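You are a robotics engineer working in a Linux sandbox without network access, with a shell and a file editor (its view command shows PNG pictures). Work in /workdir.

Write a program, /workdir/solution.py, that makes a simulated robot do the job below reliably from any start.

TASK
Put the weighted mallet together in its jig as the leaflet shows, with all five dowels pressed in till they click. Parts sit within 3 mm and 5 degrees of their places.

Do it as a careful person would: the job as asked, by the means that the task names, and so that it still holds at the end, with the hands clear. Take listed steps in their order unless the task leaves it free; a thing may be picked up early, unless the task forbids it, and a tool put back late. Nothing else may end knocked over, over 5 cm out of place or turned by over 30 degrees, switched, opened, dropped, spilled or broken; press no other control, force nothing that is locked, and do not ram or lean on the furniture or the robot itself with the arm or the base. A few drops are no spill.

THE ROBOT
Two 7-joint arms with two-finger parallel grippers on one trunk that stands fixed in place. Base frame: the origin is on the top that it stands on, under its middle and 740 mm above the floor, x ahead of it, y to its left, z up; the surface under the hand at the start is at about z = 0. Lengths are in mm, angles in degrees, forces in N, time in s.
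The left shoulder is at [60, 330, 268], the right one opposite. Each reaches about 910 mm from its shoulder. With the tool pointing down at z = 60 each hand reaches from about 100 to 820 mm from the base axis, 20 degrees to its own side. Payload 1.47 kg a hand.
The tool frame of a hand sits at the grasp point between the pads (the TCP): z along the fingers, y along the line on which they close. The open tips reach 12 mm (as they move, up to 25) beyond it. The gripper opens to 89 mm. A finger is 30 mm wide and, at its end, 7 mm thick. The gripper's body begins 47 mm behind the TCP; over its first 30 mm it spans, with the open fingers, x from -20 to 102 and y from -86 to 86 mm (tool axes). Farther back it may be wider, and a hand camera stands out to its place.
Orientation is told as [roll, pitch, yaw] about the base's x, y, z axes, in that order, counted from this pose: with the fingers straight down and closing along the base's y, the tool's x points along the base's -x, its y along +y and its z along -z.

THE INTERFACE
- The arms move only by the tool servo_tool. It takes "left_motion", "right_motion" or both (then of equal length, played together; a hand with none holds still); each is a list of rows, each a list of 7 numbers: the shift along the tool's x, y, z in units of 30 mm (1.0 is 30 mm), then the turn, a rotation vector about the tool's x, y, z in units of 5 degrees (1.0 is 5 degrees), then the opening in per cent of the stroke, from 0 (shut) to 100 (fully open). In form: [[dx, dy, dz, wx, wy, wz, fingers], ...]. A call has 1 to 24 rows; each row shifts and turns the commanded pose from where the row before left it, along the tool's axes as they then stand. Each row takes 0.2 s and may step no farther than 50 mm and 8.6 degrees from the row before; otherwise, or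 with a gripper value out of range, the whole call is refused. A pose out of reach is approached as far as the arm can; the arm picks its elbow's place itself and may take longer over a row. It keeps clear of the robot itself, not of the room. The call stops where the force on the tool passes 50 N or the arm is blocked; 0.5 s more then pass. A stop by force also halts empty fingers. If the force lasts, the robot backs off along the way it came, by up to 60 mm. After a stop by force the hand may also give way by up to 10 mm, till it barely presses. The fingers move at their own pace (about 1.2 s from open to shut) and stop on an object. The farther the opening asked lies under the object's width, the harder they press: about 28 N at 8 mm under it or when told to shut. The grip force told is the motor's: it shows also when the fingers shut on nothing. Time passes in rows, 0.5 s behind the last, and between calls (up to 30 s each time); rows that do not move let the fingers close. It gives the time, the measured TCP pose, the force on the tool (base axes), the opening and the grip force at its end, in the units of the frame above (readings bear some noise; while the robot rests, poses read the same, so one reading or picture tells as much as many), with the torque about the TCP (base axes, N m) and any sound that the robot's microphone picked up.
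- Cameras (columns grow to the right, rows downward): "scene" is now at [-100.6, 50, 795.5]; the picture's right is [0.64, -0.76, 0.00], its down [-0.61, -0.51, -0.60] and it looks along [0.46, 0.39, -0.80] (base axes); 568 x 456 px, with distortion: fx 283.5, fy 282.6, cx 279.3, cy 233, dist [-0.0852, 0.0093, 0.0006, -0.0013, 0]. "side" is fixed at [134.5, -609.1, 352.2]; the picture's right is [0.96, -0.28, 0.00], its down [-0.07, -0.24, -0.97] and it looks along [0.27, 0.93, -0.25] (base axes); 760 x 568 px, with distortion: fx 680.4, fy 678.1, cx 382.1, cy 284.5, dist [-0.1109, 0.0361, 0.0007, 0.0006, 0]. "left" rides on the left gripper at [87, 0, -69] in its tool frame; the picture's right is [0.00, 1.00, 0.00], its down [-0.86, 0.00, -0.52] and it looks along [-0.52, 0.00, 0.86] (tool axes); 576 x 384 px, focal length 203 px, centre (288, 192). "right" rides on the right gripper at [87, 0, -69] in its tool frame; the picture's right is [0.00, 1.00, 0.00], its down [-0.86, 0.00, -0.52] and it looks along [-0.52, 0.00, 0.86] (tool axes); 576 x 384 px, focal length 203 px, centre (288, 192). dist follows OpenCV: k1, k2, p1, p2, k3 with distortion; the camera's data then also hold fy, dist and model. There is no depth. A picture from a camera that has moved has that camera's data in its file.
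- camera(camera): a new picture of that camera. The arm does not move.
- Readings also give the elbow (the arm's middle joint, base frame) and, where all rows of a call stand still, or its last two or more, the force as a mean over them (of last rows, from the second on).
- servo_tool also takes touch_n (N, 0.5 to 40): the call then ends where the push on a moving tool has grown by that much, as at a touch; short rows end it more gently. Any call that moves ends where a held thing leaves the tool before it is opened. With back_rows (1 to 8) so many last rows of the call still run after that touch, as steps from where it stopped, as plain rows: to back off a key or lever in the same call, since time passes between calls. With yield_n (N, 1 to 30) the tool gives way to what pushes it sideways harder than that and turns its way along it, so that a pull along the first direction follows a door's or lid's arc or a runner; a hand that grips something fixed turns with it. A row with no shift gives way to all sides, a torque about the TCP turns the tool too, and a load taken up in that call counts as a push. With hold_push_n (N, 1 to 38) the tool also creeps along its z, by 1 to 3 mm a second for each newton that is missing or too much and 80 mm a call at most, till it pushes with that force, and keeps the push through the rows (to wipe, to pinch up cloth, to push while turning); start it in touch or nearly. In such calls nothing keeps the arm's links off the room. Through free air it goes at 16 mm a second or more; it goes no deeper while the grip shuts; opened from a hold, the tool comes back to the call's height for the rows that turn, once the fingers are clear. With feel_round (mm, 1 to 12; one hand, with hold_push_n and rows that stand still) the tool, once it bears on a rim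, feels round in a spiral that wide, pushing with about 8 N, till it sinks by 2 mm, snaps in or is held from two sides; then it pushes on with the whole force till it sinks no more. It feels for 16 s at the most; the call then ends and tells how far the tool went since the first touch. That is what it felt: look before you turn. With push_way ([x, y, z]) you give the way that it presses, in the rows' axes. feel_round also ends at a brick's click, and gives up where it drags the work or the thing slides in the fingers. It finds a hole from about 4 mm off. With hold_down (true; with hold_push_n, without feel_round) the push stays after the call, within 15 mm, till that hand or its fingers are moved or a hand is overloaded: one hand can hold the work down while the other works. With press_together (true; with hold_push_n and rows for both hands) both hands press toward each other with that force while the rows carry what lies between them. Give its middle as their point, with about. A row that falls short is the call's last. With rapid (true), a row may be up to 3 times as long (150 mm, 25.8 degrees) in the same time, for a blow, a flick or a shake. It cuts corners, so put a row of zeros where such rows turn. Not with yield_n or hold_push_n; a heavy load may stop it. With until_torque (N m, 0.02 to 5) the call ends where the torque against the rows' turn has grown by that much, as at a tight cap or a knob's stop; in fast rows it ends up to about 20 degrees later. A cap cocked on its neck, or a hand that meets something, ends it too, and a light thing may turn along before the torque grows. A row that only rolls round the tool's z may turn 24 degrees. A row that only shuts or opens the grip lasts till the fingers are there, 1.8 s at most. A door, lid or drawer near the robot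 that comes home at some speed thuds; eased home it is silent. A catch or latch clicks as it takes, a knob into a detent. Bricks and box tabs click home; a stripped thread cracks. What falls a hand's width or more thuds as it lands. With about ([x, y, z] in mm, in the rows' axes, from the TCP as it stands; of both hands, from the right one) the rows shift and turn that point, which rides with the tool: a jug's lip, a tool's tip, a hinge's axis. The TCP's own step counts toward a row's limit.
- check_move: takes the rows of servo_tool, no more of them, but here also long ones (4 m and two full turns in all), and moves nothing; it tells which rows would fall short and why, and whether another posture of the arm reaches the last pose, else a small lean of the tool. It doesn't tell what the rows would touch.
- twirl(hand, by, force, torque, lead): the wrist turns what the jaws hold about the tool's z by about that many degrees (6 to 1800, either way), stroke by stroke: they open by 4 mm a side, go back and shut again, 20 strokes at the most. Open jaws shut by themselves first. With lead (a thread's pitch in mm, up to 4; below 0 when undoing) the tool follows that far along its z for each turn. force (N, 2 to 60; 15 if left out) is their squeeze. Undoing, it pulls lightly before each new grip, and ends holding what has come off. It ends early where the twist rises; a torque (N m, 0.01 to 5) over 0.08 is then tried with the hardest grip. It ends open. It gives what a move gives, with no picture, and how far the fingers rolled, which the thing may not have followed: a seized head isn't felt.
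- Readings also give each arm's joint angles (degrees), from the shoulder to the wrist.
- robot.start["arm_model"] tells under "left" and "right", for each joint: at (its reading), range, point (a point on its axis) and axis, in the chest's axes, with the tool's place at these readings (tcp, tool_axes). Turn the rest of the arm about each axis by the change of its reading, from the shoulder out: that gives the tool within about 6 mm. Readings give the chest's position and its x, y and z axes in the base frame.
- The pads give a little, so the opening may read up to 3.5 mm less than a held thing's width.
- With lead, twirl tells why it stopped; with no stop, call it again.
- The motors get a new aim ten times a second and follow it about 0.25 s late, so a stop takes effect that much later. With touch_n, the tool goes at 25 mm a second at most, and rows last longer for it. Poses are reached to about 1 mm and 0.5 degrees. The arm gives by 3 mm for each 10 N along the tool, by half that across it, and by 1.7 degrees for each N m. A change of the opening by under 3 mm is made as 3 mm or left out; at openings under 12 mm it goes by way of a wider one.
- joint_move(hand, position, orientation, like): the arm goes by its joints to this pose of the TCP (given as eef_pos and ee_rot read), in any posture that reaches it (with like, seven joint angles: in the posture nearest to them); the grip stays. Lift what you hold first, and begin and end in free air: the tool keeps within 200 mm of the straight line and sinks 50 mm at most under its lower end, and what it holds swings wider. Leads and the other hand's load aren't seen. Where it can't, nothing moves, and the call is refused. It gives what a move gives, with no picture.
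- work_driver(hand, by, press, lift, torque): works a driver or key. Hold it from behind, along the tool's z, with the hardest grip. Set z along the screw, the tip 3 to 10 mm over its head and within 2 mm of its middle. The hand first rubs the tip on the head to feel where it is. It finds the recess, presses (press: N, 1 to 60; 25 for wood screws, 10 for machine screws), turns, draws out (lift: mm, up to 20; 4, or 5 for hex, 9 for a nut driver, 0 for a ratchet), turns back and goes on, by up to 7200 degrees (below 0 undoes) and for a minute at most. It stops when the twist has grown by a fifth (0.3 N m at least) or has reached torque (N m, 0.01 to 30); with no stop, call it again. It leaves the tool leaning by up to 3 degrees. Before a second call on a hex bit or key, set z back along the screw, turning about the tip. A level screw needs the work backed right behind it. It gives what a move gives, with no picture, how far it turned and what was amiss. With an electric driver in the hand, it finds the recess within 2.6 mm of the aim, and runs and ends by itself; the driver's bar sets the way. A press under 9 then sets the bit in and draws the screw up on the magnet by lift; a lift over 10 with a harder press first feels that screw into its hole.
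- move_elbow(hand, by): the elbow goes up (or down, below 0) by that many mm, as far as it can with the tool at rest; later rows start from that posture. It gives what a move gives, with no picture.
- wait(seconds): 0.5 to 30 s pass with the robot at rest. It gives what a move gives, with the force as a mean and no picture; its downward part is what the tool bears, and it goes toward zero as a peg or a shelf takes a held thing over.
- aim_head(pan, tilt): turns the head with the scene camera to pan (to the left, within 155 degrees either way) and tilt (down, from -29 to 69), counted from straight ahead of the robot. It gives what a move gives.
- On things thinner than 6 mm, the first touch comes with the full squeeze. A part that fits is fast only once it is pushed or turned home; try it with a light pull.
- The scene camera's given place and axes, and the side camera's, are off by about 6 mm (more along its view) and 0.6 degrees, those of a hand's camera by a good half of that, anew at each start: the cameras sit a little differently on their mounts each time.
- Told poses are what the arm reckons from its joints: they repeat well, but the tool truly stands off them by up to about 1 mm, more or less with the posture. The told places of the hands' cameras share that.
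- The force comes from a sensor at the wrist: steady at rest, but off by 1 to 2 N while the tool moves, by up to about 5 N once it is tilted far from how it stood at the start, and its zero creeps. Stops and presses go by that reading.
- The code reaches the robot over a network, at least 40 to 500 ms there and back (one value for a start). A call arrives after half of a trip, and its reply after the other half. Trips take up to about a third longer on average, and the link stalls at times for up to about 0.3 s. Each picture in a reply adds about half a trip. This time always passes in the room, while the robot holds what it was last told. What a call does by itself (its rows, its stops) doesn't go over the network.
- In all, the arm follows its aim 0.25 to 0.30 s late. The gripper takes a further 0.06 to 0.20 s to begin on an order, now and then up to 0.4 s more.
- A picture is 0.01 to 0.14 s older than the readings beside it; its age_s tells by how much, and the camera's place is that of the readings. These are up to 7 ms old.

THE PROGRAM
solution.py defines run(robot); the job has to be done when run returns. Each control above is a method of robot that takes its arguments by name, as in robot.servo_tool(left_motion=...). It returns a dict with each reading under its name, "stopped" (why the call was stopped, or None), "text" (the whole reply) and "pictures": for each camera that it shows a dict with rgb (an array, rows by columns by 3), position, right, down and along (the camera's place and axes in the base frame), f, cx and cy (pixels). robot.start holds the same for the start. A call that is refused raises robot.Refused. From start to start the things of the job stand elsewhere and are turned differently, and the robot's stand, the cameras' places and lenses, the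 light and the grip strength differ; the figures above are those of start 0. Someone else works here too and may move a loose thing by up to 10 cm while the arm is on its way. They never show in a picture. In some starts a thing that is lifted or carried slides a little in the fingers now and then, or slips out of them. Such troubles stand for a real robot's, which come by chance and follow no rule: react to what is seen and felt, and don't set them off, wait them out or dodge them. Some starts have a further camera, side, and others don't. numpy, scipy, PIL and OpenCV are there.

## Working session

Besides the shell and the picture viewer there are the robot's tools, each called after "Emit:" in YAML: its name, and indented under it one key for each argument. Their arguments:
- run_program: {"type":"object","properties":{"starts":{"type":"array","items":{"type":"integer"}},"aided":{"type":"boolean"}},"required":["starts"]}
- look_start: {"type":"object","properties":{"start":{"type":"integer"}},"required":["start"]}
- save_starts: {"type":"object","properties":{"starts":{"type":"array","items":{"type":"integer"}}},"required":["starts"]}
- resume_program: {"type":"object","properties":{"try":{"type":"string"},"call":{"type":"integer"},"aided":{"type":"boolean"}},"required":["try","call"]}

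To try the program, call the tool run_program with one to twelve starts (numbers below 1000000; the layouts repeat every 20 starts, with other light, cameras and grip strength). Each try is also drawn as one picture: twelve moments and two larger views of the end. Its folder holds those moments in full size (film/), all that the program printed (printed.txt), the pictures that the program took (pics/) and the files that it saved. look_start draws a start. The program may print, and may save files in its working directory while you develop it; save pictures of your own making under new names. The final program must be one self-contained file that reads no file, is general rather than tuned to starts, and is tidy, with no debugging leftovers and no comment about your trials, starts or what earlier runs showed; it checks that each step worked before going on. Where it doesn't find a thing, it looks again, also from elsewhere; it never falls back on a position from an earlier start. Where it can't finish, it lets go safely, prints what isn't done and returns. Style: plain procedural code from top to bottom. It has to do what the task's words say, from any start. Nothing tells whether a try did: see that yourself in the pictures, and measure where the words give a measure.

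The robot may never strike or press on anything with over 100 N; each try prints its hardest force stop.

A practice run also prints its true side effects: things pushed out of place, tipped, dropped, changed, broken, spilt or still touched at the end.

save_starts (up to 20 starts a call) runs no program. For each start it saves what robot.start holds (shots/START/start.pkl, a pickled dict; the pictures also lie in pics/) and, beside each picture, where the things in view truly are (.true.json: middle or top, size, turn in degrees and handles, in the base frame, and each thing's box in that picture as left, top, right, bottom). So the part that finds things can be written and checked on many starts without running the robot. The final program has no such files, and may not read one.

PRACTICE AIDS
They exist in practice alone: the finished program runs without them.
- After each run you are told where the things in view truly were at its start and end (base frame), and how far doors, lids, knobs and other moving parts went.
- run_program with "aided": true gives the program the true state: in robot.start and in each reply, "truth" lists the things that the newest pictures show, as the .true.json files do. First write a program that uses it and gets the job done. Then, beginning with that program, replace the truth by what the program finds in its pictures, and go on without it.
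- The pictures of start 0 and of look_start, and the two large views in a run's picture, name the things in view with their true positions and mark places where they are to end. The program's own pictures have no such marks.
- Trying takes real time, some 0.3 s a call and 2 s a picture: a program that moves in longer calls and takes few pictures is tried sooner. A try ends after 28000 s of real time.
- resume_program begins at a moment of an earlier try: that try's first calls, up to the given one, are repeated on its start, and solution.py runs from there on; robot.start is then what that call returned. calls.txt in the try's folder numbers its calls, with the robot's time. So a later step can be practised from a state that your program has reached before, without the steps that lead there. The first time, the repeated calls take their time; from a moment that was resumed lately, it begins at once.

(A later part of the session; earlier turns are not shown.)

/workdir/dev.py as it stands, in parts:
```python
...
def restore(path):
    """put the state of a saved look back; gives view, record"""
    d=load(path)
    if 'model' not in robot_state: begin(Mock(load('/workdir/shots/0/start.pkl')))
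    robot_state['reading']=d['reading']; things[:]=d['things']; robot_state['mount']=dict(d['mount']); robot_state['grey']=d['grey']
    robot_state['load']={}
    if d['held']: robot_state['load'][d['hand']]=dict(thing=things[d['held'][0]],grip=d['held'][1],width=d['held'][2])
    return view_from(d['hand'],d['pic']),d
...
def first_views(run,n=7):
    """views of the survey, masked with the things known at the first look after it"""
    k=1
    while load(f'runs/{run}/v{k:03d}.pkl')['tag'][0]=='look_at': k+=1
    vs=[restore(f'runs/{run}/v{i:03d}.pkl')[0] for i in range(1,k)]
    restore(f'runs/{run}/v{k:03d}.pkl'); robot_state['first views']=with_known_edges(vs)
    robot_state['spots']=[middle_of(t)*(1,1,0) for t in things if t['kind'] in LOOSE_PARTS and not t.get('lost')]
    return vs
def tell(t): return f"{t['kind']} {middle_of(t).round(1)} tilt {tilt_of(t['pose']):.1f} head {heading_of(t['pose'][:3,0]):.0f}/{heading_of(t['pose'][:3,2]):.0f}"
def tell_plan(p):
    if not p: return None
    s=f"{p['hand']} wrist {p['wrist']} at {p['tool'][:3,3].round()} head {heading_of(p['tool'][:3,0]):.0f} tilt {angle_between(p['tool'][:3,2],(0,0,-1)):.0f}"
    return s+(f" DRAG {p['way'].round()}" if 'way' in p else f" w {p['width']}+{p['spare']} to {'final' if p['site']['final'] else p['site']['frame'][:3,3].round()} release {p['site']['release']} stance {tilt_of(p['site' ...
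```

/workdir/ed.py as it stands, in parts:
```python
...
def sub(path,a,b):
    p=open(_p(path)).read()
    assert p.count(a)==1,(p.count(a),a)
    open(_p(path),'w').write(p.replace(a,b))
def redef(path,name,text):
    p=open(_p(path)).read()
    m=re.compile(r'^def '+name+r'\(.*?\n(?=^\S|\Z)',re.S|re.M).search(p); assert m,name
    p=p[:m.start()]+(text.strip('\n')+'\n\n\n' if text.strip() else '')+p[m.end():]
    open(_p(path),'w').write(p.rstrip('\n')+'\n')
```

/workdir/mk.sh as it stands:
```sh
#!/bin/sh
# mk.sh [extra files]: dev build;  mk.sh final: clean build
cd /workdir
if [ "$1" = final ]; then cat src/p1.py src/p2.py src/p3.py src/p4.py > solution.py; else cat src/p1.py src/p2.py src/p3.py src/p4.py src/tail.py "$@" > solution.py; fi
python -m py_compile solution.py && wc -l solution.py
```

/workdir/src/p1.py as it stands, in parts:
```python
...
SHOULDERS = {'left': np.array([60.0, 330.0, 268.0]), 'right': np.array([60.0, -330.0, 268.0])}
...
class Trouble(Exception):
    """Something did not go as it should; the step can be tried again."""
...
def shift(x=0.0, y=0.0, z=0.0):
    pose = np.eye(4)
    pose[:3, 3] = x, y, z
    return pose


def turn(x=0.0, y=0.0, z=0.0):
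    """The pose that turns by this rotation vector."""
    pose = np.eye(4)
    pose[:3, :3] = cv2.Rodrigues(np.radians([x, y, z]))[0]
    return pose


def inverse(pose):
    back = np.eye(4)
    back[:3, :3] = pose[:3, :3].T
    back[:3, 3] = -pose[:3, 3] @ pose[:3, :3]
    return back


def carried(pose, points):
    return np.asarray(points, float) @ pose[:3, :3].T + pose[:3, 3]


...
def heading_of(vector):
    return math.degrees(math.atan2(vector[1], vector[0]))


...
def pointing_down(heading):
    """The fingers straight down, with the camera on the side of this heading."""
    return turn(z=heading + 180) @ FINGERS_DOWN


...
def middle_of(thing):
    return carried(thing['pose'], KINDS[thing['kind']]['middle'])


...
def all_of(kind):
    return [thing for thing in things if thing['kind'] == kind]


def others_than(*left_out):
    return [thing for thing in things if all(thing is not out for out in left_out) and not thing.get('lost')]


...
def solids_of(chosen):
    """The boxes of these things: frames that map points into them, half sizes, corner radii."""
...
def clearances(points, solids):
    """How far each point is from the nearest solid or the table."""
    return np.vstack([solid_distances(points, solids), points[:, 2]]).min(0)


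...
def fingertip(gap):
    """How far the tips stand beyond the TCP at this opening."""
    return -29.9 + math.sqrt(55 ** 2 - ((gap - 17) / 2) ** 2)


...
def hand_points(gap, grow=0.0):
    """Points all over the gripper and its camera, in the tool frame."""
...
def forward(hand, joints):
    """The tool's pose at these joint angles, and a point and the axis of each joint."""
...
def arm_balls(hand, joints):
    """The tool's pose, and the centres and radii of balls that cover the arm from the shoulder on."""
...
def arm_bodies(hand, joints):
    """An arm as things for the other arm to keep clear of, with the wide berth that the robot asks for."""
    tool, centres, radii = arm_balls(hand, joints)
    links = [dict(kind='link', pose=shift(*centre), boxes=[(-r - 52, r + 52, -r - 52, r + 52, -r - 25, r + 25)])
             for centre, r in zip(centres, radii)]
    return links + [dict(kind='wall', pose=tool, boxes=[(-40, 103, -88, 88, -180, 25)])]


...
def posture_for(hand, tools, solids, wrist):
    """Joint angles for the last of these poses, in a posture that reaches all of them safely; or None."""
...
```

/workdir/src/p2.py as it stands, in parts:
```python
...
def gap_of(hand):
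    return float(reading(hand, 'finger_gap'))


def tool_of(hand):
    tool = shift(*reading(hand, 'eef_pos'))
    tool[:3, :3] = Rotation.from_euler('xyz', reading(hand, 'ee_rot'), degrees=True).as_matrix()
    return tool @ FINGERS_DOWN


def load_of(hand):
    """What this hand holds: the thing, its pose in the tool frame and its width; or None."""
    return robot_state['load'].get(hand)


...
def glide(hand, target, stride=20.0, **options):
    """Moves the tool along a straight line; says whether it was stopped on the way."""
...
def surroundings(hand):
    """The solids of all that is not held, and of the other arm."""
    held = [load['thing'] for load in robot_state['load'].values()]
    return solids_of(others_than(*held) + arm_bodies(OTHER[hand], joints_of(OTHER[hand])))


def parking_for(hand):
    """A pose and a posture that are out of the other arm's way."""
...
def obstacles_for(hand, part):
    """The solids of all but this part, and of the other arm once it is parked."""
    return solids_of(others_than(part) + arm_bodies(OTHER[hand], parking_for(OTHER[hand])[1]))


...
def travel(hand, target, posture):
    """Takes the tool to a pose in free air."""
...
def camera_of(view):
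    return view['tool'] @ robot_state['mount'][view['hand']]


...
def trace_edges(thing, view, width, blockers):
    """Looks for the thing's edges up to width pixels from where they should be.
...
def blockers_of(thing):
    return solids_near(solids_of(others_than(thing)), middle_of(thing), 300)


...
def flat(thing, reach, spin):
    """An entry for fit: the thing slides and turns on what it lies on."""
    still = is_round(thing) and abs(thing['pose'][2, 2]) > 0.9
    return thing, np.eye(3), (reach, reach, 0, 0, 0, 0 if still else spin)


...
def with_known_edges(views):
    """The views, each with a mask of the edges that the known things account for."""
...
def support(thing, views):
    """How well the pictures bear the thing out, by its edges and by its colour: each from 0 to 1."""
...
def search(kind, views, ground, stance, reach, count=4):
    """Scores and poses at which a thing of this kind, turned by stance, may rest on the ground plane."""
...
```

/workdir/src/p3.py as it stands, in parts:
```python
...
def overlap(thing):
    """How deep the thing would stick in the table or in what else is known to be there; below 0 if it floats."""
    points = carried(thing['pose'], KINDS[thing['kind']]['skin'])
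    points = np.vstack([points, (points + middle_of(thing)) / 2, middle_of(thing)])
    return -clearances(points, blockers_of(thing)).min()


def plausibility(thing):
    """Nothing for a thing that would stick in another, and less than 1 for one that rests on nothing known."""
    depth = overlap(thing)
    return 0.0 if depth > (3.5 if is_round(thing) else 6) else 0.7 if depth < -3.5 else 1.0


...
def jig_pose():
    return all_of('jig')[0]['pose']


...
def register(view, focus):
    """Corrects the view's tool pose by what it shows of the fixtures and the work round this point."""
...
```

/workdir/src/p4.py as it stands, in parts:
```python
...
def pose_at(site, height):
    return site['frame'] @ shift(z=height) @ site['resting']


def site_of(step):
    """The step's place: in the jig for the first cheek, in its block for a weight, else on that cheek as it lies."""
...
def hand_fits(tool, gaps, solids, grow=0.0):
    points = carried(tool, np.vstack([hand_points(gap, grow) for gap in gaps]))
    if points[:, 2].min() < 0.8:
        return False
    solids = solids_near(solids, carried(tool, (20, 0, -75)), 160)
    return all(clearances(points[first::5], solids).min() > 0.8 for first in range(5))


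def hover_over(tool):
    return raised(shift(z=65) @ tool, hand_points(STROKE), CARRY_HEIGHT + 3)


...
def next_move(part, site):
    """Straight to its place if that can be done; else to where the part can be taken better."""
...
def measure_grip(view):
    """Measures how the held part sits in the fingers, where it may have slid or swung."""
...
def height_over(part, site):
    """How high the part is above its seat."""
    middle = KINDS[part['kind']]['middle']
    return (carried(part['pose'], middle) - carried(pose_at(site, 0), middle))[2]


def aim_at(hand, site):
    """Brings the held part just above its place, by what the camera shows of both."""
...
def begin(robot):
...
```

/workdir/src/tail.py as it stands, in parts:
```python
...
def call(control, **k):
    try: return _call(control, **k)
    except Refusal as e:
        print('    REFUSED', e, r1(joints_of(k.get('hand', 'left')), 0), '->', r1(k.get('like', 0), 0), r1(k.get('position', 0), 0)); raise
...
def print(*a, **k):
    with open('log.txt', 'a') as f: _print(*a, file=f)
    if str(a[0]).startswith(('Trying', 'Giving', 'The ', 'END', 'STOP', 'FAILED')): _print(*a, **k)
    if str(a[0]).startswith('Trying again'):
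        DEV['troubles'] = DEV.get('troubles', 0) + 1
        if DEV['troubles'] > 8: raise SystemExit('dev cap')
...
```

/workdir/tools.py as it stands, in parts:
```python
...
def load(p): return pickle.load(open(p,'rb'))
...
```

```bash
cd /workdir && cat > t34.py <<'E'
exec(open('/workdir/dev.py').read())
import glob
def fit_group(group, view, focus, slack=(1.0,1.0,0.7), widths=(3,2,1.5,1.5)):
    """rigid flat move of the view against the group"""
    slack=np.array([slack[0],slack[1],math.radians(slack[2])]); moved=np.zeros(3)
    bl=[blockers_of(t) for t in group]; mid=middle_of(group[0])
    for width in widths:
        R,O,W=[],[],[]
        for t,b in zip(group,bl):
            points,normals,found,clear=trace_edges(t,view,width,b)
            camera=camera_of(view); local=carried(inverse(camera),points)
            slope=np.c_[normals,-(normals*local[:,:2]).sum(1)/local[:,2]]*view['focal']/local[:,2:]
            w=slope@camera[:3,:3].T
            R.append(np.c_[w[:,:2],np.cross(points-mid,w)[:,2]]*slack); O.append(found); W.append(clear**2/(1+((points-focus)**2).sum(1)/60**2))
        R,O,W=np.vstack(R),np.concatenate(O),np.concatenate(W); step=np.zeros(3)
        for scale in (1,0.5,0.3,0.3):
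            rb=2*W/(1+((O-R@step)/(scale*width))**2)
            step=np.linalg.solve(R.T@(R*rb[:,None])+np.eye(3),R.T@(rb*O)-moved)
        moved+=step; s=step*slack
        D=shift(*mid+(s[0],s[1],0))@turn(z=math.degrees(s[2]))@shift(*-mid)
        view['tool']=inverse(D)@view['tool']
def reg(view, focus, marks, slack):
    hand=view['hand']; mount=robot_state['mount'][hand]
    fit([flat(t,0,0) for t in marks],[view],(3,2,1.5),mount=slack,focus=focus)
    view['tool']=camera_of(view)@inverse(mount); robot_state['mount'][hand]=mount
    return view
rows=[]
S=(0.6,0.6,0.6,0.1,0.1,0.1)
for run in sorted(glob.glob('runs/0[12][0-9]_start*'))[int(sys.argv[1])::2]:
    if int(run[5:8]) not in (16,18,20,21,23): continue
    fs=sorted(glob.glob(run+'/v*.pkl'))
    info=[load(f) for f in fs]
    for k,(f,d) in enumerate(zip(fs,info)):
        if d['tag'][0]!='aim_at' or not d['held']: continue
        kind=d['things'][d['held'][0]]['kind']
        if kind not in('dowel','block','red cheek'): continue
        if k+1<len(fs) and info[k+1]['tag'][0]=='aim_at': continue
        name={'block':'core block'}.get(kind,kind)
        tc=[i for i in d['truth'] if i['name']=='marked cheek']; td=[i for i in d['truth'] if i['name']==name and i['centre'][2]>50]
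        if not tc or len(td)!=1: continue
        res=[]
        for mode in range(4):
            view,_=restore(f); part=load_of('left')['thing']
            site=min((site_of(s) for s in STEPS if s[0]==kind),key=lambda s:np.linalg.norm(s['frame'][:2,3]-part['pose'][:2,3]))
            fixed=[t for t in others_than() if t.get('fixed')]
            work=all_of('marked cheek')+[t for t in fixed if t['kind'] not in('jig','rack','marked cheek')]
            fx=[t for t in fixed if t['kind'] in('jig','rack')]
            cheek=all_of('marked cheek')
            focus=site['frame'][:3,3]
            if mode==0: reg(view,focus,fixed,S)
            if mode==1: reg(view,focus,fixed,S); reg(view,focus,work,(1,1,1,0.05,0.05,0.05))
            if mode==2: reg(view,focus,fx,S); fit_group(work,view,focus)
            if mode==3: reg(view,focus,fx,S); fit_group(cheek,view,focus)
            measure_grip(view)
            e=middle_of(part)[:2]-site['frame'][:2,3]
            hole=np.round((site['frame'][:2,3]-cheek[0]['pose'][:2,3])/[19.5,41])*[19.5,41]
            yaw=(tc[0]['yaw']%180)-90
            t=np.array(td[0]['centre'][:2])-tc[0]['centre'][:2]-turn(z=yaw)[:2,:2]@hole
            res.append(e-t)
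        rows.append((f,np.array(res),hole,kind))
pickle.dump(rows,open(f'v/t34_{sys.argv[1]}.pkl','wb'))
E
export OMP_NUM_THREADS=1 OPENBLAS_NUM_THREADS=1; (python t34.py 0 & python t34.py 1; wait); python - <<'E'
import pickle, numpy as np
rows=pickle.load(open('/workdir/v/t34_0.pkl','rb'))+pickle.load(open('/workdir/v/t34_1.pkl','rb'))
for kind in ('dowel','block','red cheek'):
    A=np.array([r[1] for r in rows if r[3]==kind]); print(kind,len(A))
    for m in range(4): print(' ',m,'mean',A[:,m].mean(0).round(2),'sd',A[:,m].std(0).round(2),'max',np.abs(A[:,m]).max(0).round(2),'n>1.3',(np.linalg.norm(A[:,m],axis=1)>1.3).sum())
E
```

```text
dowel 161
  0 mean [ 0.08 -0.06] sd [0.81 0.61] max [2.53 1.77] n>1.3 28
  1 mean [0.19 0.01] sd [0.6  0.46] max [2.52 1.07] n>1.3 8
  2 mean [0.29 0.01] sd [0.56 0.45] max [1.81 1.02] n>1.3 11
  3 mean [0.29 0.04] sd [0.56 0.44] max [1.82 0.99] n>1.3 10
block 62
  0 mean [-0.   -0.17] sd [0.61 0.58] max [1.65 1.53] n>1.3 7
  1 mean [ 0.05 -0.06] sd [0.48 0.44] max [0.94 0.99] n>1.3 0
  2 mean [ 0.05 -0.1 ] sd [0.49 0.44] max [1.  1.1] n>1.3 0
  3 mean [ 0.1  -0.15] sd [0.49 0.46] max [0.98 1.05] n>1.3 0
red cheek 31
  0 mean [-0.01  0.05] sd [0.6  0.67] max [1.82 1.33] n>1.3 2
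  1 mean [-0.04 -0.1 ] sd [0.51 0.69] max [1.19 1.46] n>1.3 2
  2 mean [-0.11 -0.05] sd [0.53 0.66] max [1.57 1.3 ] n>1.3 2
  3 mean [ 0.02 -0.07] sd [0.62 0.65] max [1.77 1.35] n>1.3 4
```

```bash
cd /workdir && cat > e7.py <<'E'
from ed import sub, redef
redef('p3', 'register', '''def register(view, focus):
    """Corrects the view's tool pose by what it shows of the fixed things round this point.

    The work has some play in its jig, so where it is near it has the last word.
    """
    hand = view['hand']
    mount, fixed = robot_state['mount'][hand], [thing for thing in others_than() if thing.get('fixed')]
    work = [thing for thing in fixed if thing['kind'] not in FIXTURES and np.linalg.norm(middle_of(thing) - focus) < 110]
    for marks, reach, spin in ((fixed, 0.6, 0.1), (work, 1.0, 0.05)):
        if marks:
            fit([flat(thing, 0, 0) for thing in marks], [view], (3, 2, 1.5), (reach,) * 3 + (spin,) * 3, focus)
    view['tool'] = camera_of(view) @ inverse(mount)
    robot_state['mount'][hand] = mount
    return view
''')
sub('p1', "LOOSE_PARTS = [", "FIXTURES = ['jig', 'rack']\nLOOSE_PARTS = [")
sub('p4', """        depths = sorted({min(depth, height - 1.3) for depth in (21 if height > 40 else 15, 12, 9.5, 7)}, reverse=True)
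""", """        depths = ((28, 20) if height > 40 else (15,)) + (12, 9.5, 7)
        depths = sorted({min(depth, height - 1.3) for depth in depths}, reverse=True)
""")
sub('p4', """        call('servo_tool', **{f'{hand}_motion': still}, hold_push_n=9, feel_round=3,
             push_way=(-tool_of(hand)[2, :3]).tolist())
        robot_state['aim'][hand] = tool_of(hand)
""", """        felt = call('servo_tool', **{f'{hand}_motion': still}, hold_push_n=9, feel_round=3,
                    push_way=(-tool_of(hand)[2, :3]).tolist())
        robot_state['aim'][hand] = tool_of(hand)
        if 'sank' not in felt and height_over(part, site) > site['entry'] - 12:
            return False
""")
sub('p4', """        if glide(hand, robot_state['aim'][hand] @ error, 5, touch_n=6):
""", """        lowest = pose_at(site, site['release']) @ inverse(load_of(hand)['grip'])
        if not hand_fits(lowest, [gap_of(hand)], surroundings(hand)):
            raise Trouble('the part has slid too far in the fingers')
        if glide(hand, robot_state['aim'][hand] @ error, 5, touch_n=6):
""")
sub('p4', """    for _ in range(3):
        aim_at(hand, site)""", """    for _ in range(4):
        aim_at(hand, site)""")
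sub('p4', "(0, 4, 8, 13, -4), (0, 6, -6, 14, -14)", "(0, 4, 8, 13, -4, -8), (0, 6, -6, 14, -14)")
E
cat ed.py; grep -n "^def register" src/*.py; grep -h "FEEL $" runs/0[12]*/log.txt | cut -c1-160; grep -h REFUSED runs/0[012]*/log.txt | sed 's/.*was refused: //' | sort | uniq -c | cut -c1-220
```

```text
import re
def _p(path): return '/workdir/src/'+(path if path.endswith('.py') else path+'.py')
def sub(path,a,b):
    p=open(_p(path)).read()
    assert p.count(a)==1,(p.count(a),a)
    open(_p(path),'w').write(p.replace(a,b))
def redef(path,name,text):
    p=open(_p(path)).read()
    m=re.compile(r'^def '+name+r'\(.*?\n(?=^\S|\Z)',re.S|re.M).search(p); assert m,name
    p=p[:m.start()]+(text.strip('\n')+'\n\n\n' if text.strip() else '')+p[m.end():]
    open(_p(path),'w').write(p.rstrip('\n')+'\n')
src/p3.py:137:def register(view, focus):
    servo [446.2, 58.9, 68.2] aim [445.4, 59.8, 82.5] F [-0.2, 1.6, 7.3] gap 9.6 snap FEEL 
    servo [447.6, 292.1, 69.8] aim [446.1, 291.0, 83.2] F [-2.3, -0.9, 8.8] gap 10.1 snap FEEL 
      1 it found no way there; nothing moved [-5.0, -54.0, -1.0, 174.0, -1.0, 75.0, -45.0] -> [-8.0, -59.0, 40.0, 172.0, 12.0, 84.0, -51.0] [177.0, 331.0, 131.0]
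      1 it found no way there; nothing moved [-5.0, -54.0, -1.0, 174.0, -1.0, 75.0, -45.0] -> [-9.0, -61.0, 40.0, 170.0, 12.0, 86.0, -53.0] [177.0, 331.0, 140.0]
      1 it found no way there; nothing moved [-5.0, -54.0, -1.0, 174.0, -1.0, 75.0, -46.0] -> [-10.0, -61.0, 40.0, 170.0, 12.0, 86.0, -52.0] [178.0, 330.0, 140.0]
      1 it found no way there; nothing moved [-5.0, -54.0, -1.0, 174.0, -1.0, 75.0, -46.0] -> [-8.0, -59.0, 40.0, 171.0, 12.0, 84.0, -51.0] [178.0, 330.0, 131.0]
      1 it found no way there; nothing moved [1.0, -26.0, 33.0, 148.0, -91.0, -17.0, 122.0] -> [-28.0, -45.0, 55.0, 165.0, -135.0, -55.0, 113.0] [157.0, -203.0, 97.0]
      1 it found no way there; nothing moved [20.0, -0.0, 6.0, 152.0, 165.0, -51.0, 163.0] -> [49.0, -3.0, -25.0, 156.0, 162.0, -51.0, 164.0] [186.0, 350.0, 102.0]
      1 it found no way there; nothing moved [22.0, -5.0, 9.0, 155.0, 171.0, -42.0, 147.0] -> [49.0, -3.0, -25.0, 156.0, 162.0, -51.0, 164.0] [185.0, 350.0, 102.0]
      1 it found no way there; nothing moved [24.0, -18.0, -9.0, 142.0, -161.0, -30.0, -31.0] -> [34.0, -1.0, -32.0, 135.0, -163.0, -42.0, 64.0] [356.0, 254.0, 135.0]
      1 it found no way there; nothing moved [31.0, -9.0, 14.0, 155.0, 119.0, -33.0, 110.0] -> [49.0, -4.0, -25.0, 156.0, 162.0, -51.0, 164.0] [185.0, 351.0, 102.0]
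      2 it found no way there; nothing moved [41.0, -3.0, -1.0, 144.0, 126.0, -25.0, 113.0] -> [49.0, -3.0, -25.0, 156.0, 162.0, -51.0, 164.0] [186.0, 349.0, 102.0]
      1 it found no way there; nothing moved [43.0, -3.0, -14.0, 152.0, 167.0, -52.0, 159.0] -> [49.0, -3.0, -25.0, 156.0, 162.0, -51.0, 164.0] [185.0, 350.0, 102.0]
      2 it found no way there; nothing moved [43.0, -3.0, -14.0, 152.0, 167.0, -52.0, 159.0] -> [49.0, -3.0, -25.0, 156.0, 162.0, -51.0, 164.0] [186.0, 350.0, 102.0]
      1 it found no way there; nothing moved [6.0, -35.0, 40.0, 150.0, 6.0, 86.0, -4.0] -> [-10.0, -61.0, 40.0, 170.0, 12.0, 86.0, -53.0] [178.0, 332.0, 140.0]
      1 it found no way there; nothing moved [6.0, -35.0, 40.0, 150.0, 6.0, 86.0, -4.0] -> [-9.0, -59.0, 40.0, 171.0, 12.0, 84.0, -51.0] [178.0, 332.0, 131.0]
```

```bash
cd /workdir && python e7.py && cat > t35.py <<'E'
exec(open('/workdir/dev.py').read())
import glob,re
restore('runs/023_start305/v009.pkl')
def feat(hand,j):
    j=np.array(j,float); tool,c,r=arm_balls(hand,j)
    S=SHOULDERS[hand]
    def col(p): return np.linalg.norm(p-np.c_[np.tile(S[:2],(len(p),1)),np.clip(p[:,2],0,268)],axis=1)
    axis=carried(tool,[(0,0,z) for z in (0,-40,-80,-120,-160,-200,-247)])
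    cam=carried(tool,[(80,0,-85)])
    hp=carried(tool,hand_points(88))
    own=np.linalg.norm(c[:3,None]-c[None,-4:],axis=2)-r[:3,None]-r[None,-4:]
    return f"axis {col(axis).round().astype(int)} cam {col(cam)[0]:.0f} hp {col(hp).min():.0f} own {own.min():.0f}"
print('refused')
for h,j in (('left',[-8,-59,40,172,12,84,-51]),('left',[-10,-61,40,170,12,86,-53]),('right',[-28,-45,55,165,-135,-55,113]),('left',[-28,-45,55,165,-135,-55,113]),('left',[49,-3,-25,156,162,-51,164]),('left',[-1,-3.5,2.9,160.9,164.1,-29.7,142.4])):
    print(h,j,forward(h,np.array(j,float))[0][:3,3].round(),feat(h,j))
ok=[]
for f in glob.glob('runs/0[012][0-9]_start*/log.txt'):
    for l in open(f):
        m=re.match(r'    jm (\w+) .* got (\[.*?\]) $',l.rstrip('\n'))
        if m: ok.append((m.group(1),eval(m.group(2))))
for f in glob.glob('runs/0[12][0-9]_start*/v*.pkl'):
    d=load(f)
    if 'left_joint angles' in d['reading']: ok.append((d['hand'],d['reading'][d['hand']+'_joint angles']))
print(len(ok))
F=sorted({(feat(h,j),h,str(np.round(j).astype(int).tolist())) for h,j in ok},key=lambda s:int(s[0].split('hp ')[1].split()[0]))
for s in F[:16]: print(s)
print()
for s in sorted(F,key=lambda s:int(s[0].split('own ')[1]))[:6]: print(s)
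E
python t35.py
```

```text
refused
left [-8, -59, 40, 172, 12, 84, -51] [173. 333. 129.] axis [113 126 140 156 173 193 224] cam 198 hp 61 own 41
left [-10, -61, 40, 170, 12, 86, -53] [179. 330. 142.] axis [119 131 145 161 177 199 232] cam 204 hp 67 own 41
right [-28, -45, 55, 165, -135, -55, 113] [ 156. -204.   97.] axis [158 158 158 159 159 162 176] cam 238 hp 119 own 57
left [-28, -45, 55, 165, -135, -55, 113] [156. 204.  97.] axis [158 158 159 159 159 162 176] cam 239 hp 120 own -8
left [49, -3, -25, 156, 162, -51, 164] [181. 353. 102.] axis [124 132 142 153 166 179 203] cam 196 hp 61 own 62
left [-1, -3.5, 2.9, 160.9, 164.1, -29.7, 142.4] [200. 378.  45.] axis [148 150 153 155 158 162 167] cam 197 hp 66 own 72
5944
('axis [147 149 159 179 204 233 272] cam 190 hp 63 own 60', 'left', '[-20, -74, -1, 161, -1, 93, -80]')
('axis [140 140 140 140 140 143 159] cam 124 hp 64 own 39', 'left', '[87, -33, -39, 165, 151, -46, -17]')
('axis [140 140 140 139 139 142 158] cam 192 hp 64 own 38', 'left', '[84, -32, -37, 165, 153, -44, 161]')
('axis [142 142 142 141 141 144 161] cam 125 hp 65 own 39', 'left', '[87, -34, -39, 165, 151, -46, -17]')
('axis [142 142 142 141 141 143 159] cam 194 hp 66 own 39', 'left', '[83, -32, -37, 165, 153, -44, 161]')
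('axis [149 151 153 156 159 164 182] cam 197 hp 66 own 56', 'left', '[-2, -15, 1, 159, 168, -42, 134]')
('axis [149 151 153 156 159 164 182] cam 144 hp 66 own 56', 'left', '[-1, -15, 0, 159, 168, -42, -46]')
('axis [142 142 142 142 141 144 161] cam 124 hp 66 own 40', 'left', '[87, -33, -39, 165, 151, -45, -17]')
('axis [149 151 154 156 159 165 182] cam 198 hp 67 own 57', 'left', '[0, -15, 0, 159, 168, -42, 135]')
('axis [149 151 153 155 158 163 181] cam 198 hp 67 own 56', 'left', '[-1, -15, 1, 159, 168, -42, 135]')
('axis [149 151 153 155 158 163 181] cam 198 hp 67 own 56', 'left', '[0, -15, 0, 159, 168, -42, 135]')
('axis [149 151 153 156 159 164 182] cam 197 hp 67 own 56', 'left', '[-1, -15, 1, 159, 168, -42, 135]')
('axis [149 151 153 156 159 165 182] cam 198 hp 67 own 57', 'left', '[-2, -15, 1, 159, 168, -42, 134]')
('axis [149 151 153 155 158 163 181] cam 198 hp 67 own 56', 'left', '[-2, -15, 1, 159, 168, -42, 135]')
('axis [150 152 154 157 159 165 182] cam 197 hp 67 own 57', 'left', '[-2, -15, 1, 159, 168, -42, 134]')
('axis [137 147 163 186 214 245 285] cam 194 hp 68 own 65', 'left', '[7, -59, 1, 157, 1, 96, -81]')

('axis [192 185 179 173 166 164 173] cam 254 hp 114 own 10', 'left', '[-38, -38, 42, 163, -142, -43, 148]')
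('axis [194 188 181 174 167 164 173] cam 109 hp 72 own 16', 'left', '[-34, -35, 39, 163, -146, -40, -26]')
('axis [194 187 181 174 168 165 174] cam 110 hp 73 own 16', 'left', '[-34, -35, 40, 162, -146, -41, -26]')
('axis [194 188 181 175 168 166 175] cam 110 hp 73 own 16', 'left', '[-34, -35, 40, 162, -146, -40, -25]')
('axis [369 344 321 298 277 261 249] cam 378 hp 217 own 17', 'right', '[81, -37, -30, 168, 62, 14, -16]')
('axis [159 158 157 156 156 159 174] cam 181 hp 70 own 19', 'right', '[92, -20, -24, 162, 152, -44, -47]')
```

```bash
cd /workdir && cat > src/x_probe.py <<'E'
def run(robot):
    import re
    begin(robot)
    out = []
    S = SHOULDERS['left']
    bearing = -45
    for tilt in (25, 0):
      for head in (0, 45, 90, 135, 180):
        def pose(r, z): return shift(*S[:2], 0) @ turn(z=bearing) @ shift(r, 0, z) @ turn(y=tilt) @ pointing_down(head)
        start = pose(300, 170)
        solids = solids_of(others_than())
        for wrist in ((0,) if tilt else (0, 1)):
            p = posture_for('left', [start], solids, wrist)
            if p is None: out.append(f'{tilt} {head} {wrist} none'); continue
            try: travel('left', start, p)
            except Trouble as e: out.append(f'{tilt} {head} {wrist} {e}'); continue
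            line = f'tilt {tilt} head {head} wrist {wrist}:'
            for z, opening in ((30, 100), (30, 0), (100, 100), (170, 100)):
                rows = [[*(np.array([0, 0, z - 170]) @ start[:3, :3] / 30), 0, 0, 0, opening]]
                way = (pose(80, z)[:3, 3] - pose(300, z)[:3, 3]) @ start[:3, :3] / 30 / 22
                rows += [[*way, 0, 0, 0, opening]] * 22
                t = robot.check_move(left_motion=np.array(rows).tolist())['text']
                if not out and z == 30 and opening: open('first.txt', 'w').write(t)
                m = re.search(r'row (\d+): ([^;]*); short by ([\d.]+) mm and ([\d.]+)', t)
                if m:
                    r = 300 - 10 * (int(m.group(1)) - 1) + float(m.group(3))
                    pts = carried(pose(r, z), hand_points(88 if opening else 0))
                    hp = np.linalg.norm(pts[:, :2] - S[:2], axis=1)[pts[:, 2] < 300].min()
                    line += f' | z{z} o{opening} r {r:.0f} hp {hp:.0f} {"B" if "body" in m.group(2) else m.group(2)[:30]}'
                else: line += ' | ' + t[:60]
            out.append(line)
    open('probe.txt', 'w').write('\n'.join(out))
E
./mk.sh src/x_probe.py
```

```text
1841 solution.py
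```

Emit:
run_program:
  starts: [3]
  aided: true

```text
start 3: the program ran to its end; ended at 35 s after 37 calls; force stops 0; side effects: none; picture: runs/028_start3/film.png
truly, at the start (base frame, mm): marked cheek middle [136.0, 576.0, 9.0], turned 6.0 degrees; mallet handle middle [374.0, 549.0, 11.0], turned -93.0 degrees; red cheek middle [321.0, 681.0, 9.0], turned -101.0 degrees; core block middle [278.0, 67.0, 11.0], turned -166.0 degrees; brass weight middle [169.0, 205.0, 11.0], turned 49.0 degrees; core block middle [464.0, 273.0, 11.0], turned 68.0 degrees; brass weight middle [443.0, 99.0, 11.0], turned -22.0 degrees; dowel middle [258.0, 262.0, 31.0], turned -90.0 degrees; dowel middle [294.0, 218.0, 31.0], turned -90.0 degrees; dowel middle [330.0, 262.0, 31.0], turned -90.0 degrees; dowel middle [366.0, 218.0, 31.0], turned -90.0 degrees; dowel middle [402.0, 262.0, 31.0], turned -90.0 degrees; vice screw middle [326.0, -1.0, 18.0], turned -89.0 degrees; vice screw middle [326.0, -71.0, 18.0], turned -91.0 degrees; leaflet middle [620.0, 422.0, 133.0], turned -90.0 degrees; vice screw middle [326.0, -136.0, 18.0], turned -88.0 degrees
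truly, at the end (base frame, mm): marked cheek middle [136.0, 576.0, 9.0], turned 6.0 degrees; mallet handle middle [374.0, 549.0, 11.0], turned -93.0 degrees; red cheek middle [321.0, 681.0, 9.0], turned -101.0 degrees; core block middle [278.0, 67.0, 11.0], turned -166.0 degrees; brass weight middle [169.0, 205.0, 11.0], turned 49.0 degrees; core block middle [464.0, 273.0, 11.0], turned 68.0 degrees; brass weight middle [443.0, 99.0, 11.0], turned -22.0 degrees; dowel middle [258.0, 262.0, 31.0], turned -90.0 degrees; dowel middle [294.0, 218.0, 31.0], turned -90.0 degrees; dowel middle [330.0, 262.0, 31.0], turned -90.0 degrees; dowel middle [366.0, 218.0, 31.0], turned -90.0 degrees; dowel middle [402.0, 262.0, 31.0], turned -90.0 degrees; vice screw middle [326.0, -1.0, 18.0], turned -89.0 degrees; vice screw middle [326.0, -71.0, 18.0], turned -91.0 degrees; vice screw middle [326.0, -136.0, 18.0], turned -88.0 degrees; leaflet middle [620.0, 422.0, 133.0], turned -90.0 degrees
```

```bash
cd /workdir && cat runs/028_start3/probe.txt; echo; head -c 900 runs/028_start3/first.txt
```

```text
25 0 0 joint_move was refused: it found no way there; nothing moved
25 45 0 joint_move was refused: it found no way there; nothing moved
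25 90 0 joint_move was refused: it found no way there; nothing moved
25 135 0 joint_move was refused: it found no way there; nothing moved
25 180 0 joint_move was refused: it found no way there; nothing moved
tilt 0 head 0 wrist 0: | z30 o100 r 180 hp 141 joint 4 at its end (1 is at th | z30 o0 r 180 hp 141 joint 4 at its end (1 is at th | z100 o100 r 140 hp 101 joint 2, 4 at its end (1 is at | z170 o100 r 128 hp 89 B
0 0 1 none
tilt 0 head 45 wrist 0: | z30 o100 r 180 hp 113 joint 4 at its end (1 is at th | z30 o0 r 180 hp 113 joint 4 at its end (1 is at th | z100 o100 r 141 hp 75 joint 2, 4 at its end (1 is at | z170 o100 r 119 hp 53 B
0 45 1 none
tilt 0 head 90 wrist 0: | z30 o100 r 180 hp 94 joint 4 at its end (1 is at th | z30 o0 r 180 hp 124 joint 4 at its end (1 is at th | z100 o100 r 154 hp 68 B | z170 o100 r 149 hp 63 B
0 90 1 none
tilt 0 head 135 wrist 0: | z30 o100 r 208 hp 130 joint 4 at its end (1 is at th | z30 o0 r 208 hp 130 joint 4 at its end (1 is at th | z100 o100 r 152 hp 83 joint 4, 7 at its end (1 is at | z170 o100 r 130 hp 64 B
0 135 1 none
tilt 0 head 180 wrist 0: | z30 o100 r 210 hp 107 B | z30 o0 r 210 hp 107 B | z100 o100 r 180 hp 77 B | z170 o100 r 180 hp 77 B
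0 180 1 nonehead: cannot open 'runs/028_start3/first.txt' for reading: No such file or directory
```

```bash
cd /workdir && sed -i "s/    out = \[\]/    out = []; park('right')/; s/for tilt in (25, 0):/for tilt in (20, 35):/; s/((30, 100), (30, 0), (100, 100), (170, 100))/((30, 100), (60, 100), (100, 100), (170, 100))/; s/m.group(2)\[:30\]/m.group(2)[:10]/; s/ o{opening}//; s/(0, 45, 90, 135, 180)/(0, 45, 90, 135, 180, -90)/" src/x_probe.py && ./mk.sh src/x_probe.py
```

```text
1841 solution.py
```

Emit:
run_program:
  starts: [3]
  aided: true

```text
start 3: the program ran to its end; ended at 52 s after 63 calls; force stops 0; side effects: none; picture: runs/029_start3/film.png
truly, at the start (base frame, mm): marked cheek middle [136.0, 576.0, 9.0], turned 6.0 degrees; mallet handle middle [374.0, 549.0, 11.0], turned -93.0 degrees; red cheek middle [321.0, 681.0, 9.0], turned -101.0 degrees; core block middle [278.0, 67.0, 11.0], turned -166.0 degrees; brass weight middle [169.0, 205.0, 11.0], turned 49.0 degrees; core block middle [464.0, 273.0, 11.0], turned 68.0 degrees; brass weight middle [443.0, 99.0, 11.0], turned -22.0 degrees; dowel middle [258.0, 262.0, 31.0], turned -90.0 degrees; dowel middle [294.0, 218.0, 31.0], turned -90.0 degrees; dowel middle [330.0, 262.0, 31.0], turned -90.0 degrees; dowel middle [366.0, 218.0, 31.0], turned -90.0 degrees; dowel middle [402.0, 262.0, 31.0], turned -90.0 degrees; vice screw middle [326.0, -1.0, 18.0], turned -89.0 degrees; vice screw middle [326.0, -71.0, 18.0], turned -91.0 degrees; leaflet middle [620.0, 422.0, 133.0], turned -90.0 degrees; vice screw middle [326.0, -136.0, 18.0], turned -88.0 degrees
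truly, at the end (base frame, mm): marked cheek middle [136.0, 576.0, 9.0], turned 6.0 degrees; mallet handle middle [374.0, 549.0, 11.0], turned -93.0 degrees; red cheek middle [321.0, 681.0, 9.0], turned -101.0 degrees; core block middle [278.0, 67.0, 11.0], turned -166.0 degrees; brass weight middle [169.0, 205.0, 11.0], turned 49.0 degrees; core block middle [464.0, 273.0, 11.0], turned 68.0 degrees; brass weight middle [443.0, 99.0, 11.0], turned -22.0 degrees; dowel middle [258.0, 262.0, 31.0], turned -90.0 degrees; dowel middle [294.0, 218.0, 31.0], turned -90.0 degrees; dowel middle [330.0, 262.0, 31.0], turned -90.0 degrees; dowel middle [366.0, 218.0, 31.0], turned -90.0 degrees; dowel middle [402.0, 262.0, 31.0], turned -90.0 degrees; vice screw middle [326.0, -1.0, 18.0], turned -89.0 degrees; vice screw middle [326.0, -71.0, 18.0], turned -91.0 degrees; vice screw middle [326.0, -136.0, 18.0], turned -88.0 degrees; padauk socket knob middle [315.0, -482.0, 17.0], turned -68.0 degrees
```

```bash
cd /workdir && cat runs/029_start3/probe.txt; echo; head -c 700 runs/029_start3/first.txt
```

```text
tilt 20 head 0 wrist 0: | z30 r 92 hp 83 B | z60 r 109 hp 100 joint 4 at | z100 r 94 hp 85 B | z170 r 96 hp 87 B
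tilt 20 head 45 wrist 0: | z30 r 126 hp 82 B | z60 r 126 hp 82 B | z100 r 114 hp 71 B | z170 r 110 hp 67 B
tilt 20 head 90 wrist 0: | z30 r 136 hp 69 B | z60 r 136 hp 69 B | z100 r 129 hp 62 B | z170 r 129 hp 62 B
tilt 20 head 135 wrist 0: | z30 r 118 hp 74 joint 4 at | z60 r 116 hp 72 B | z100 r 104 hp 61 B | z170 r 107 hp 64 B
tilt 20 head 180 wrist 0: | z30 r 178 hp 102 B | z60 r 158 hp 82 B | z100 r 138 hp 62 B | z170 r 150 hp 74 B
tilt 20 head -90 wrist 0: | z30 r 136 hp 69 B | z60 r 136 hp 69 B | z100 r 129 hp 62 B | z170 r 129 hp 62 B
tilt 35 head 0 wrist 0: | z30 r 87 hp 81 B | z60 r 90 hp 83 B | every row is in reach | every row is in reach
tilt 35 head 45 wrist 0: | z30 r 124 hp 83 B | z60 r 124 hp 83 B | z100 r 111 hp 70 B | z170 r 110 hp 70 B
tilt 35 head 90 wrist 0: | z30 r 130 hp 81 B | z60 r 129 hp 80 B | z100 r 117 hp 68 B | z170 r 120 hp 71 B
tilt 35 head 135 wrist 0: | z30 r 114 hp 73 B | z60 r 114 hp 73 B | z100 r 101 hp 61 B | z170 r 109 hp 69 B
35 180 0 none
tilt 35 head -90 wrist 0: | z30 r 130 hp 81 B | z60 r 129 hp 80 B | z100 r 117 hp 68 B | z170 r 120 hp 71 B
left hand would fall short: row 23 (row 23: the arm would meet the robot's body; short by 12.0 mm and 0.0 degrees; no clear posture reaches the last pose from here)
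```

```bash
cd /workdir && cat > e8.py <<'E'
from ed import sub, redef
redef('p2', 'obstacles_for', '''def obstacles_for(hand, part):
    """The solids of all but this part, and of the other arm once it is parked.

    The robot keeps its hands well off its columns, so these count as wider with each try at the part that has failed.
    """
    wide = KINDS['column']['radius'] + 12 * min(3, len(part.get('failed', [])))
    berths = [dict(column, boxes=[(-wide, wide, -wide, wide, 60, 200)], radius=wide) for column in all_of('column')]
    return solids_of(others_than(part) + berths + arm_bodies(OTHER[hand], parking_for(OTHER[hand])[1]))
''')
sub('p1', "radii.append(spec.get('radius', 0.0))", "radii.append(thing.get('radius') or spec.get('radius', 0.0))")
sub('p3', "        part.update(pose=pose, lost=False)\n", "        part.update(pose=pose, lost=False, plain=score > PLAIN)\n")
sub('p3', "part.update(pose=pose, lost=False, unseen=False)", "part.update(pose=pose, lost=False, unseen=False, plain=False)")
sub('p3', "def credit(part, score, pose):", '''def doubt(part):
    """Has the part looked for anew; unless it was plainly seen, a find at this place will count for less."""
    part['lost'] = True
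    if not part.get('plain'):
        part['doubted'].append(middle_of(part))


def credit(part, score, pose):''')
sub('p4', "        part.update(lost=True, failed=[], refused=[], doubted=part['doubted'] + [middle_of(part)])\n", "        part.update(failed=[], refused=[])\n        doubt(part)\n")
sub('p4', "        part.update(lost=True, doubted=part['doubted'] + [middle_of(part)])\n", "        doubt(part)\n")
sub('p4', "        part['doubted'].append(middle_of(part))\n    robot_state['aim']['left']", "        doubt(part)\n    robot_state['aim']['left']")
sub('p4', "part['refused'].count(hand) < 2]", "part['refused'].count(hand) < 3]")
E
python e8.py && cat > t36.py <<'E'
exec(open('/workdir/dev.py').read())
first_views('023_start305'); restore('runs/023_start305/v009.pkl')
part=all_of('marked cheek')[0]; part['pose']=shift(160,387)@turn(z=35)
site=site_of(STEPS[0])
for n in range(4):
    part.update(failed=[shift()]*n,refused=[],doubted=[],lost=False)
    t=time.time()
    try:
        p=next_move(part,site)
        pts=carried(p['tool'],hand_points(88))
        print(n,tell_plan(p),'hp',np.linalg.norm(pts[:,:2]-(60,330),axis=1).min().round(),round(time.time()-t))
    except Trouble as e: print(n,e,round(time.time()-t))
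E
python t36.py; grep -n "plan_drag\|random\|uniform" t1*.py t2*.py | cut -d: -f1 | uniq
```

```text
0 left wrist 1 at [186. 350.  28.] head -55 tilt 25 w 58.0+11 to [305. 100.  16.] release 0 stance 0 hp 66.0 1
1 there is no way to take hold of the marked cheek 2
2 there is no way to take hold of the marked cheek 2
3 there is no way to take hold of the marked cheek 2
t27.py
t28.py
```

```bash
cd /workdir && cat > e9.py <<'E'
from ed import sub, redef
sub('p4', """    offsets = ((0, 0), (0, 4), (0, -4), (11, 0), (-11, 0))
    for (_, way), offset, spin in itertools.product(sorted(ways, key=lambda way: way[0])[:8], offsets, (0, 180, 90, -90)):
        tool = shift(*top) @ pointing_down(heading_of(way) + spin) @ shift(*offset, -fingertip(0))
        passed = [shift(*way * share) @ tool for share in np.linspace(1, 0, 8)]
        if (all(hand_fits(pose, [0], near) for pose in passed)
                and posture_for('left', passed + [hover_over(tool)], solids, 0) is not None):
""", """    touches = [shift(), shift(y=4), shift(y=-4), shift(11), shift(-11), turn(y=-20) @ shift(-15), turn(y=-35) @ shift(-15)]
    for (_, way), touch, spin in itertools.product(sorted(ways, key=lambda way: way[0])[:8], touches, (0, 180, 90, -90)):
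        tool = shift(*top) @ pointing_down(heading_of(way) + spin) @ touch @ shift(z=-fingertip(0))
        passed = [shift(*way * share) @ tool for share in np.linspace(1, 0, 8)]
        if (all(hand_fits(pose, [0], near) for pose in passed) and hand_fits(hover_over(tool), [STROKE], solids, 8)
                and posture_for('left', passed + [hover_over(tool)], solids, 0) is not None):
""")
sub('p4', "robot_state['aim']['left'], 6, hold_push_n=6)", "robot_state['aim']['left'], 6, hold_push_n=6,\n              push_way=(-target[2, :3]).tolist())")
E
python e9.py && python t36.py; cat t28.py | head -50
```

```text
0 left wrist 1 at [186. 350.  28.] head -55 tilt 25 w 58.0+11 to [305. 100.  16.] release 0 stance 0 hp 66.0 2
1 left wrist 0 at [162. 387.  47.] head 0 tilt 35 DRAG [50.  0.  0.] hp 83.0 2
2 there is no way to take hold of the marked cheek 2
3 there is no way to take hold of the marked cheek 2
exec(open('/workdir/dev.py').read())
import glob,re
# every confirm view: score at the true place, and best score of 'again' at places where the part is not
import collections
S=collections.defaultdict(list); N=collections.defaultdict(list)
rng=np.random.default_rng(0)
for f in sorted(glob.glob(sys.argv[1])):
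    d=load(f)
    if d['tag'][0]!='line_up_over': continue
    v,d=restore(f); tcp=v['tool'][:3,3]
    c=[t for t in things if t['kind'] in LOOSE_PARTS+['dowel'] and not t.get('fixed') and not t.get('lost')]
    p=min(c,key=lambda t:solid_distances(np.array([tcp*(1,1,0)+(0,0,25)]),solids_of([t])).min())
    if not any(np.linalg.norm(middle_of(p)-i['centre'])<4 for i in d['truth']): continue
    v=register(v,middle_of(p)); p['lost']=True; vs=with_known_edges([v])
    a=dict(kind=p['kind'],pose=p['pose']); fit([flat(a,3,3)],vs); e,cc=support(a,vs)
    S[p['kind']].append((round(max(e*min(1,cc/.5),.7*e)+.04,2),round(e,2),round(cc,2),f[5:-4]))
    if p['kind'] in('weight','dowel'):
      for k in range(3):
        ang=rng.uniform(0,7); r=rng.uniform(28,60)
        a=dict(kind=p['kind'],pose=shift(r*np.cos(ang),r*np.sin(ang))@p['pose'])
        if overlap(a)>3: continue
        fit([flat(a,3,3)],vs); e,cc=support(a,vs); N[p['kind']].append(round(max(e*min(1,cc/.5),.7*e)+.04,2))
for k in S: print(k,sorted(S[k])[:3],'\n    false',sorted(N[k])[::-1][:6],len(N[k]))
```

```bash
cd /workdir && python - <<'E'
from ed import sub
sub('p4', "hand_fits(hover_over(tool), [STROKE], solids, 8)\n", "hand_fits(hover_over(tool), [STROKE], solids)\n")
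E
cat > t37.py <<'E'
exec(open('/workdir/dev.py').read())
import glob, copy
seed=int(sys.argv[1]); rng=np.random.default_rng(seed); runs=sorted(glob.glob('runs/01[68]_start*')); T0=time.time()
def hp(p):
    pts=carried(p['tool'],hand_points(88)); S=SHOULDERS[p['hand']]
    return np.linalg.norm(pts[:,:2]-S[:2],axis=1)[pts[:,2]>50].min()
while time.time()-T0<float(sys.argv[2]):
    run=runs[rng.integers(len(runs))][5:]
    try: first_views(run)
    except Exception as e: continue
    if len(all_of('weight'))<2: continue
    near=[t for t in things if t['kind'] in LOOSE_PARTS and t['kind']!='handle' and not t.get('lost') and min(np.linalg.norm(middle_of(t)[:2]-s[:2]) for s in SHOULDERS.values())<240]
    if not near: continue
    part=near[rng.integers(len(near))]; old=part['pose']
    for _ in range(300):
        a=rng.uniform(0,7); part['pose']=shift(*rng.uniform(30,100)*np.array([np.cos(a),np.sin(a)]))@old
        r=min(np.linalg.norm(middle_of(part)[:2]-s[:2]) for s in SHOULDERS.values())
        pts=carried(part['pose'],KINDS[part['kind']]['skin']); pts=pts[pts[:,2]>8]
        if r<150 and middle_of(part)[0]>70 and clearances(pts,blockers_of(part)).min()>7.9: break
    else: continue
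    cheek=all_of('marked cheek')[0]
    if part is not cheek: cheek.update(pose=jig_pose()@shift(z=8),fixed=True)
    if part['kind']=='weight':
        for b,y in zip(all_of('block'),(41,-41)): b.update(pose=jig_pose()@shift(0,y,26),fixed=True)
    site=site_of([s for s in STEPS if s[0]==part['kind']][0])
    part.update(failed=[],refused=[],doubted=[]); log=[]; start=tell(part)
    for k in range(8):
        try: p=next_move(part,site)
        except Trouble: log.append('NONE'); break
        if hp(p)<78: part['failed'].append(p['tool']); part['refused'].append(p['hand']); log.append('x'); continue
        if 'way' in p: part['pose']=shift(*p['way'])@part['pose']; log.append('drag'); continue
        log.append('ok'); break
    print(run[4:],start[:44],f'r {r:.0f}',' '.join(log),flush=True)
E
export OMP_NUM_THREADS=1 OPENBLAS_NUM_THREADS=1; (python t37.py 0 400 > v/t37_0.txt 2>&1 & python t37.py 1 400 > v/t37_1.txt 2>&1; wait); cat v/t37_?.txt | sed 's/.* r [0-9]* //' | sort | uniq -c | sort -rn; grep -hv "ok$" v/t37_?.txt | head -30
```

```text
     49 ok
     30 x ok
      9 x x ok
      3 x drag ok
      1 x x drag ok
      1 drag x drag ok
      1 NONE
start110 marked cheek [123.8 454.1   9. ] tilt 0.0 he r 140 NONE
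```

```bash
cd /workdir && cat > t38.py <<'E'
exec(open('/workdir/dev.py').read())
run='023_start326'
first_views(run)
views=[restore(f'runs/{run}/v{i:03d}.pkl')[0] for i in (41,42,43)]
part=[t for t in all_of('dowel') if t.get('lost')][0]; part['doubted']=[]
print([ (t['pose'][:3,3].round(1),heading_of(t['pose'][:3,0])) for t in all_of('leaflet')])
marked=with_known_edges(views); centre=middle_of(part)*(1,1,0)
for lean in (90,60,45,30,0):
    g=search('dowel',marked,shift(*centre),turn(y=lean),150,6)
    print(lean,[(round(float(s),2),middle_of(dict(kind='dowel',pose=p)).round().tolist()) for s,p in g])
true=dict(kind='dowel',pose=shift(546,303,24)@turn(z=-5)@turn(y=34)@shift(z=-27))
for w in ((10,7,5,3),(3,2,1.5)): fit([(true,true['pose'][:3,:3],(6,6,6,10,10,0))],marked,w)
print(tell(true),support(true,marked),overlap(true),plausibility(true))
E
python t38.py
```

```text
[(array([543.6, 278.5,   0. ]), -3.349215444282074), (array([ 578.6, -372.7,    0. ]), -0.3492154442820743)]
90 [(0.15, [558.0, 174.0, 5.0]), (0.14, [552.0, 150.0, 5.0]), (0.13, [589.0, 399.0, 5.0])]
60 [(0.15, [556.0, 153.0, 17.0]), (0.15, [559.0, 180.0, 17.0]), (0.13, [432.0, 172.0, 17.0]), (0.13, [570.0, 151.0, 17.0])]
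45 [(0.15, [555.0, 160.0, 22.0]), (0.14, [570.0, 159.0, 22.0])]
30 [(0.15, [553.0, 165.0, 25.0]), (0.13, [481.0, 349.0, 25.0]), (0.13, [573.0, 427.0, 25.0]), (0.12, [580.0, 412.0, 25.0])]
0 [(0.24, [337.0, 178.0, 27.0]), (0.23, [550.0, 193.0, 27.0]), (0.2, [561.0, 177.0, 27.0]), (0.16, [558.0, 300.0, 27.0]), (0.16, [574.0, 406.0, 27.0]), (0.16, [399.0, 216.0, 27.0])]
dowel [545.5 302.   24.4] tilt 34.1 head -5/-8 (np.float64(0.7426495775372324), np.float64(0.6857205456195976)) 0.7818689647721921 1.0
```

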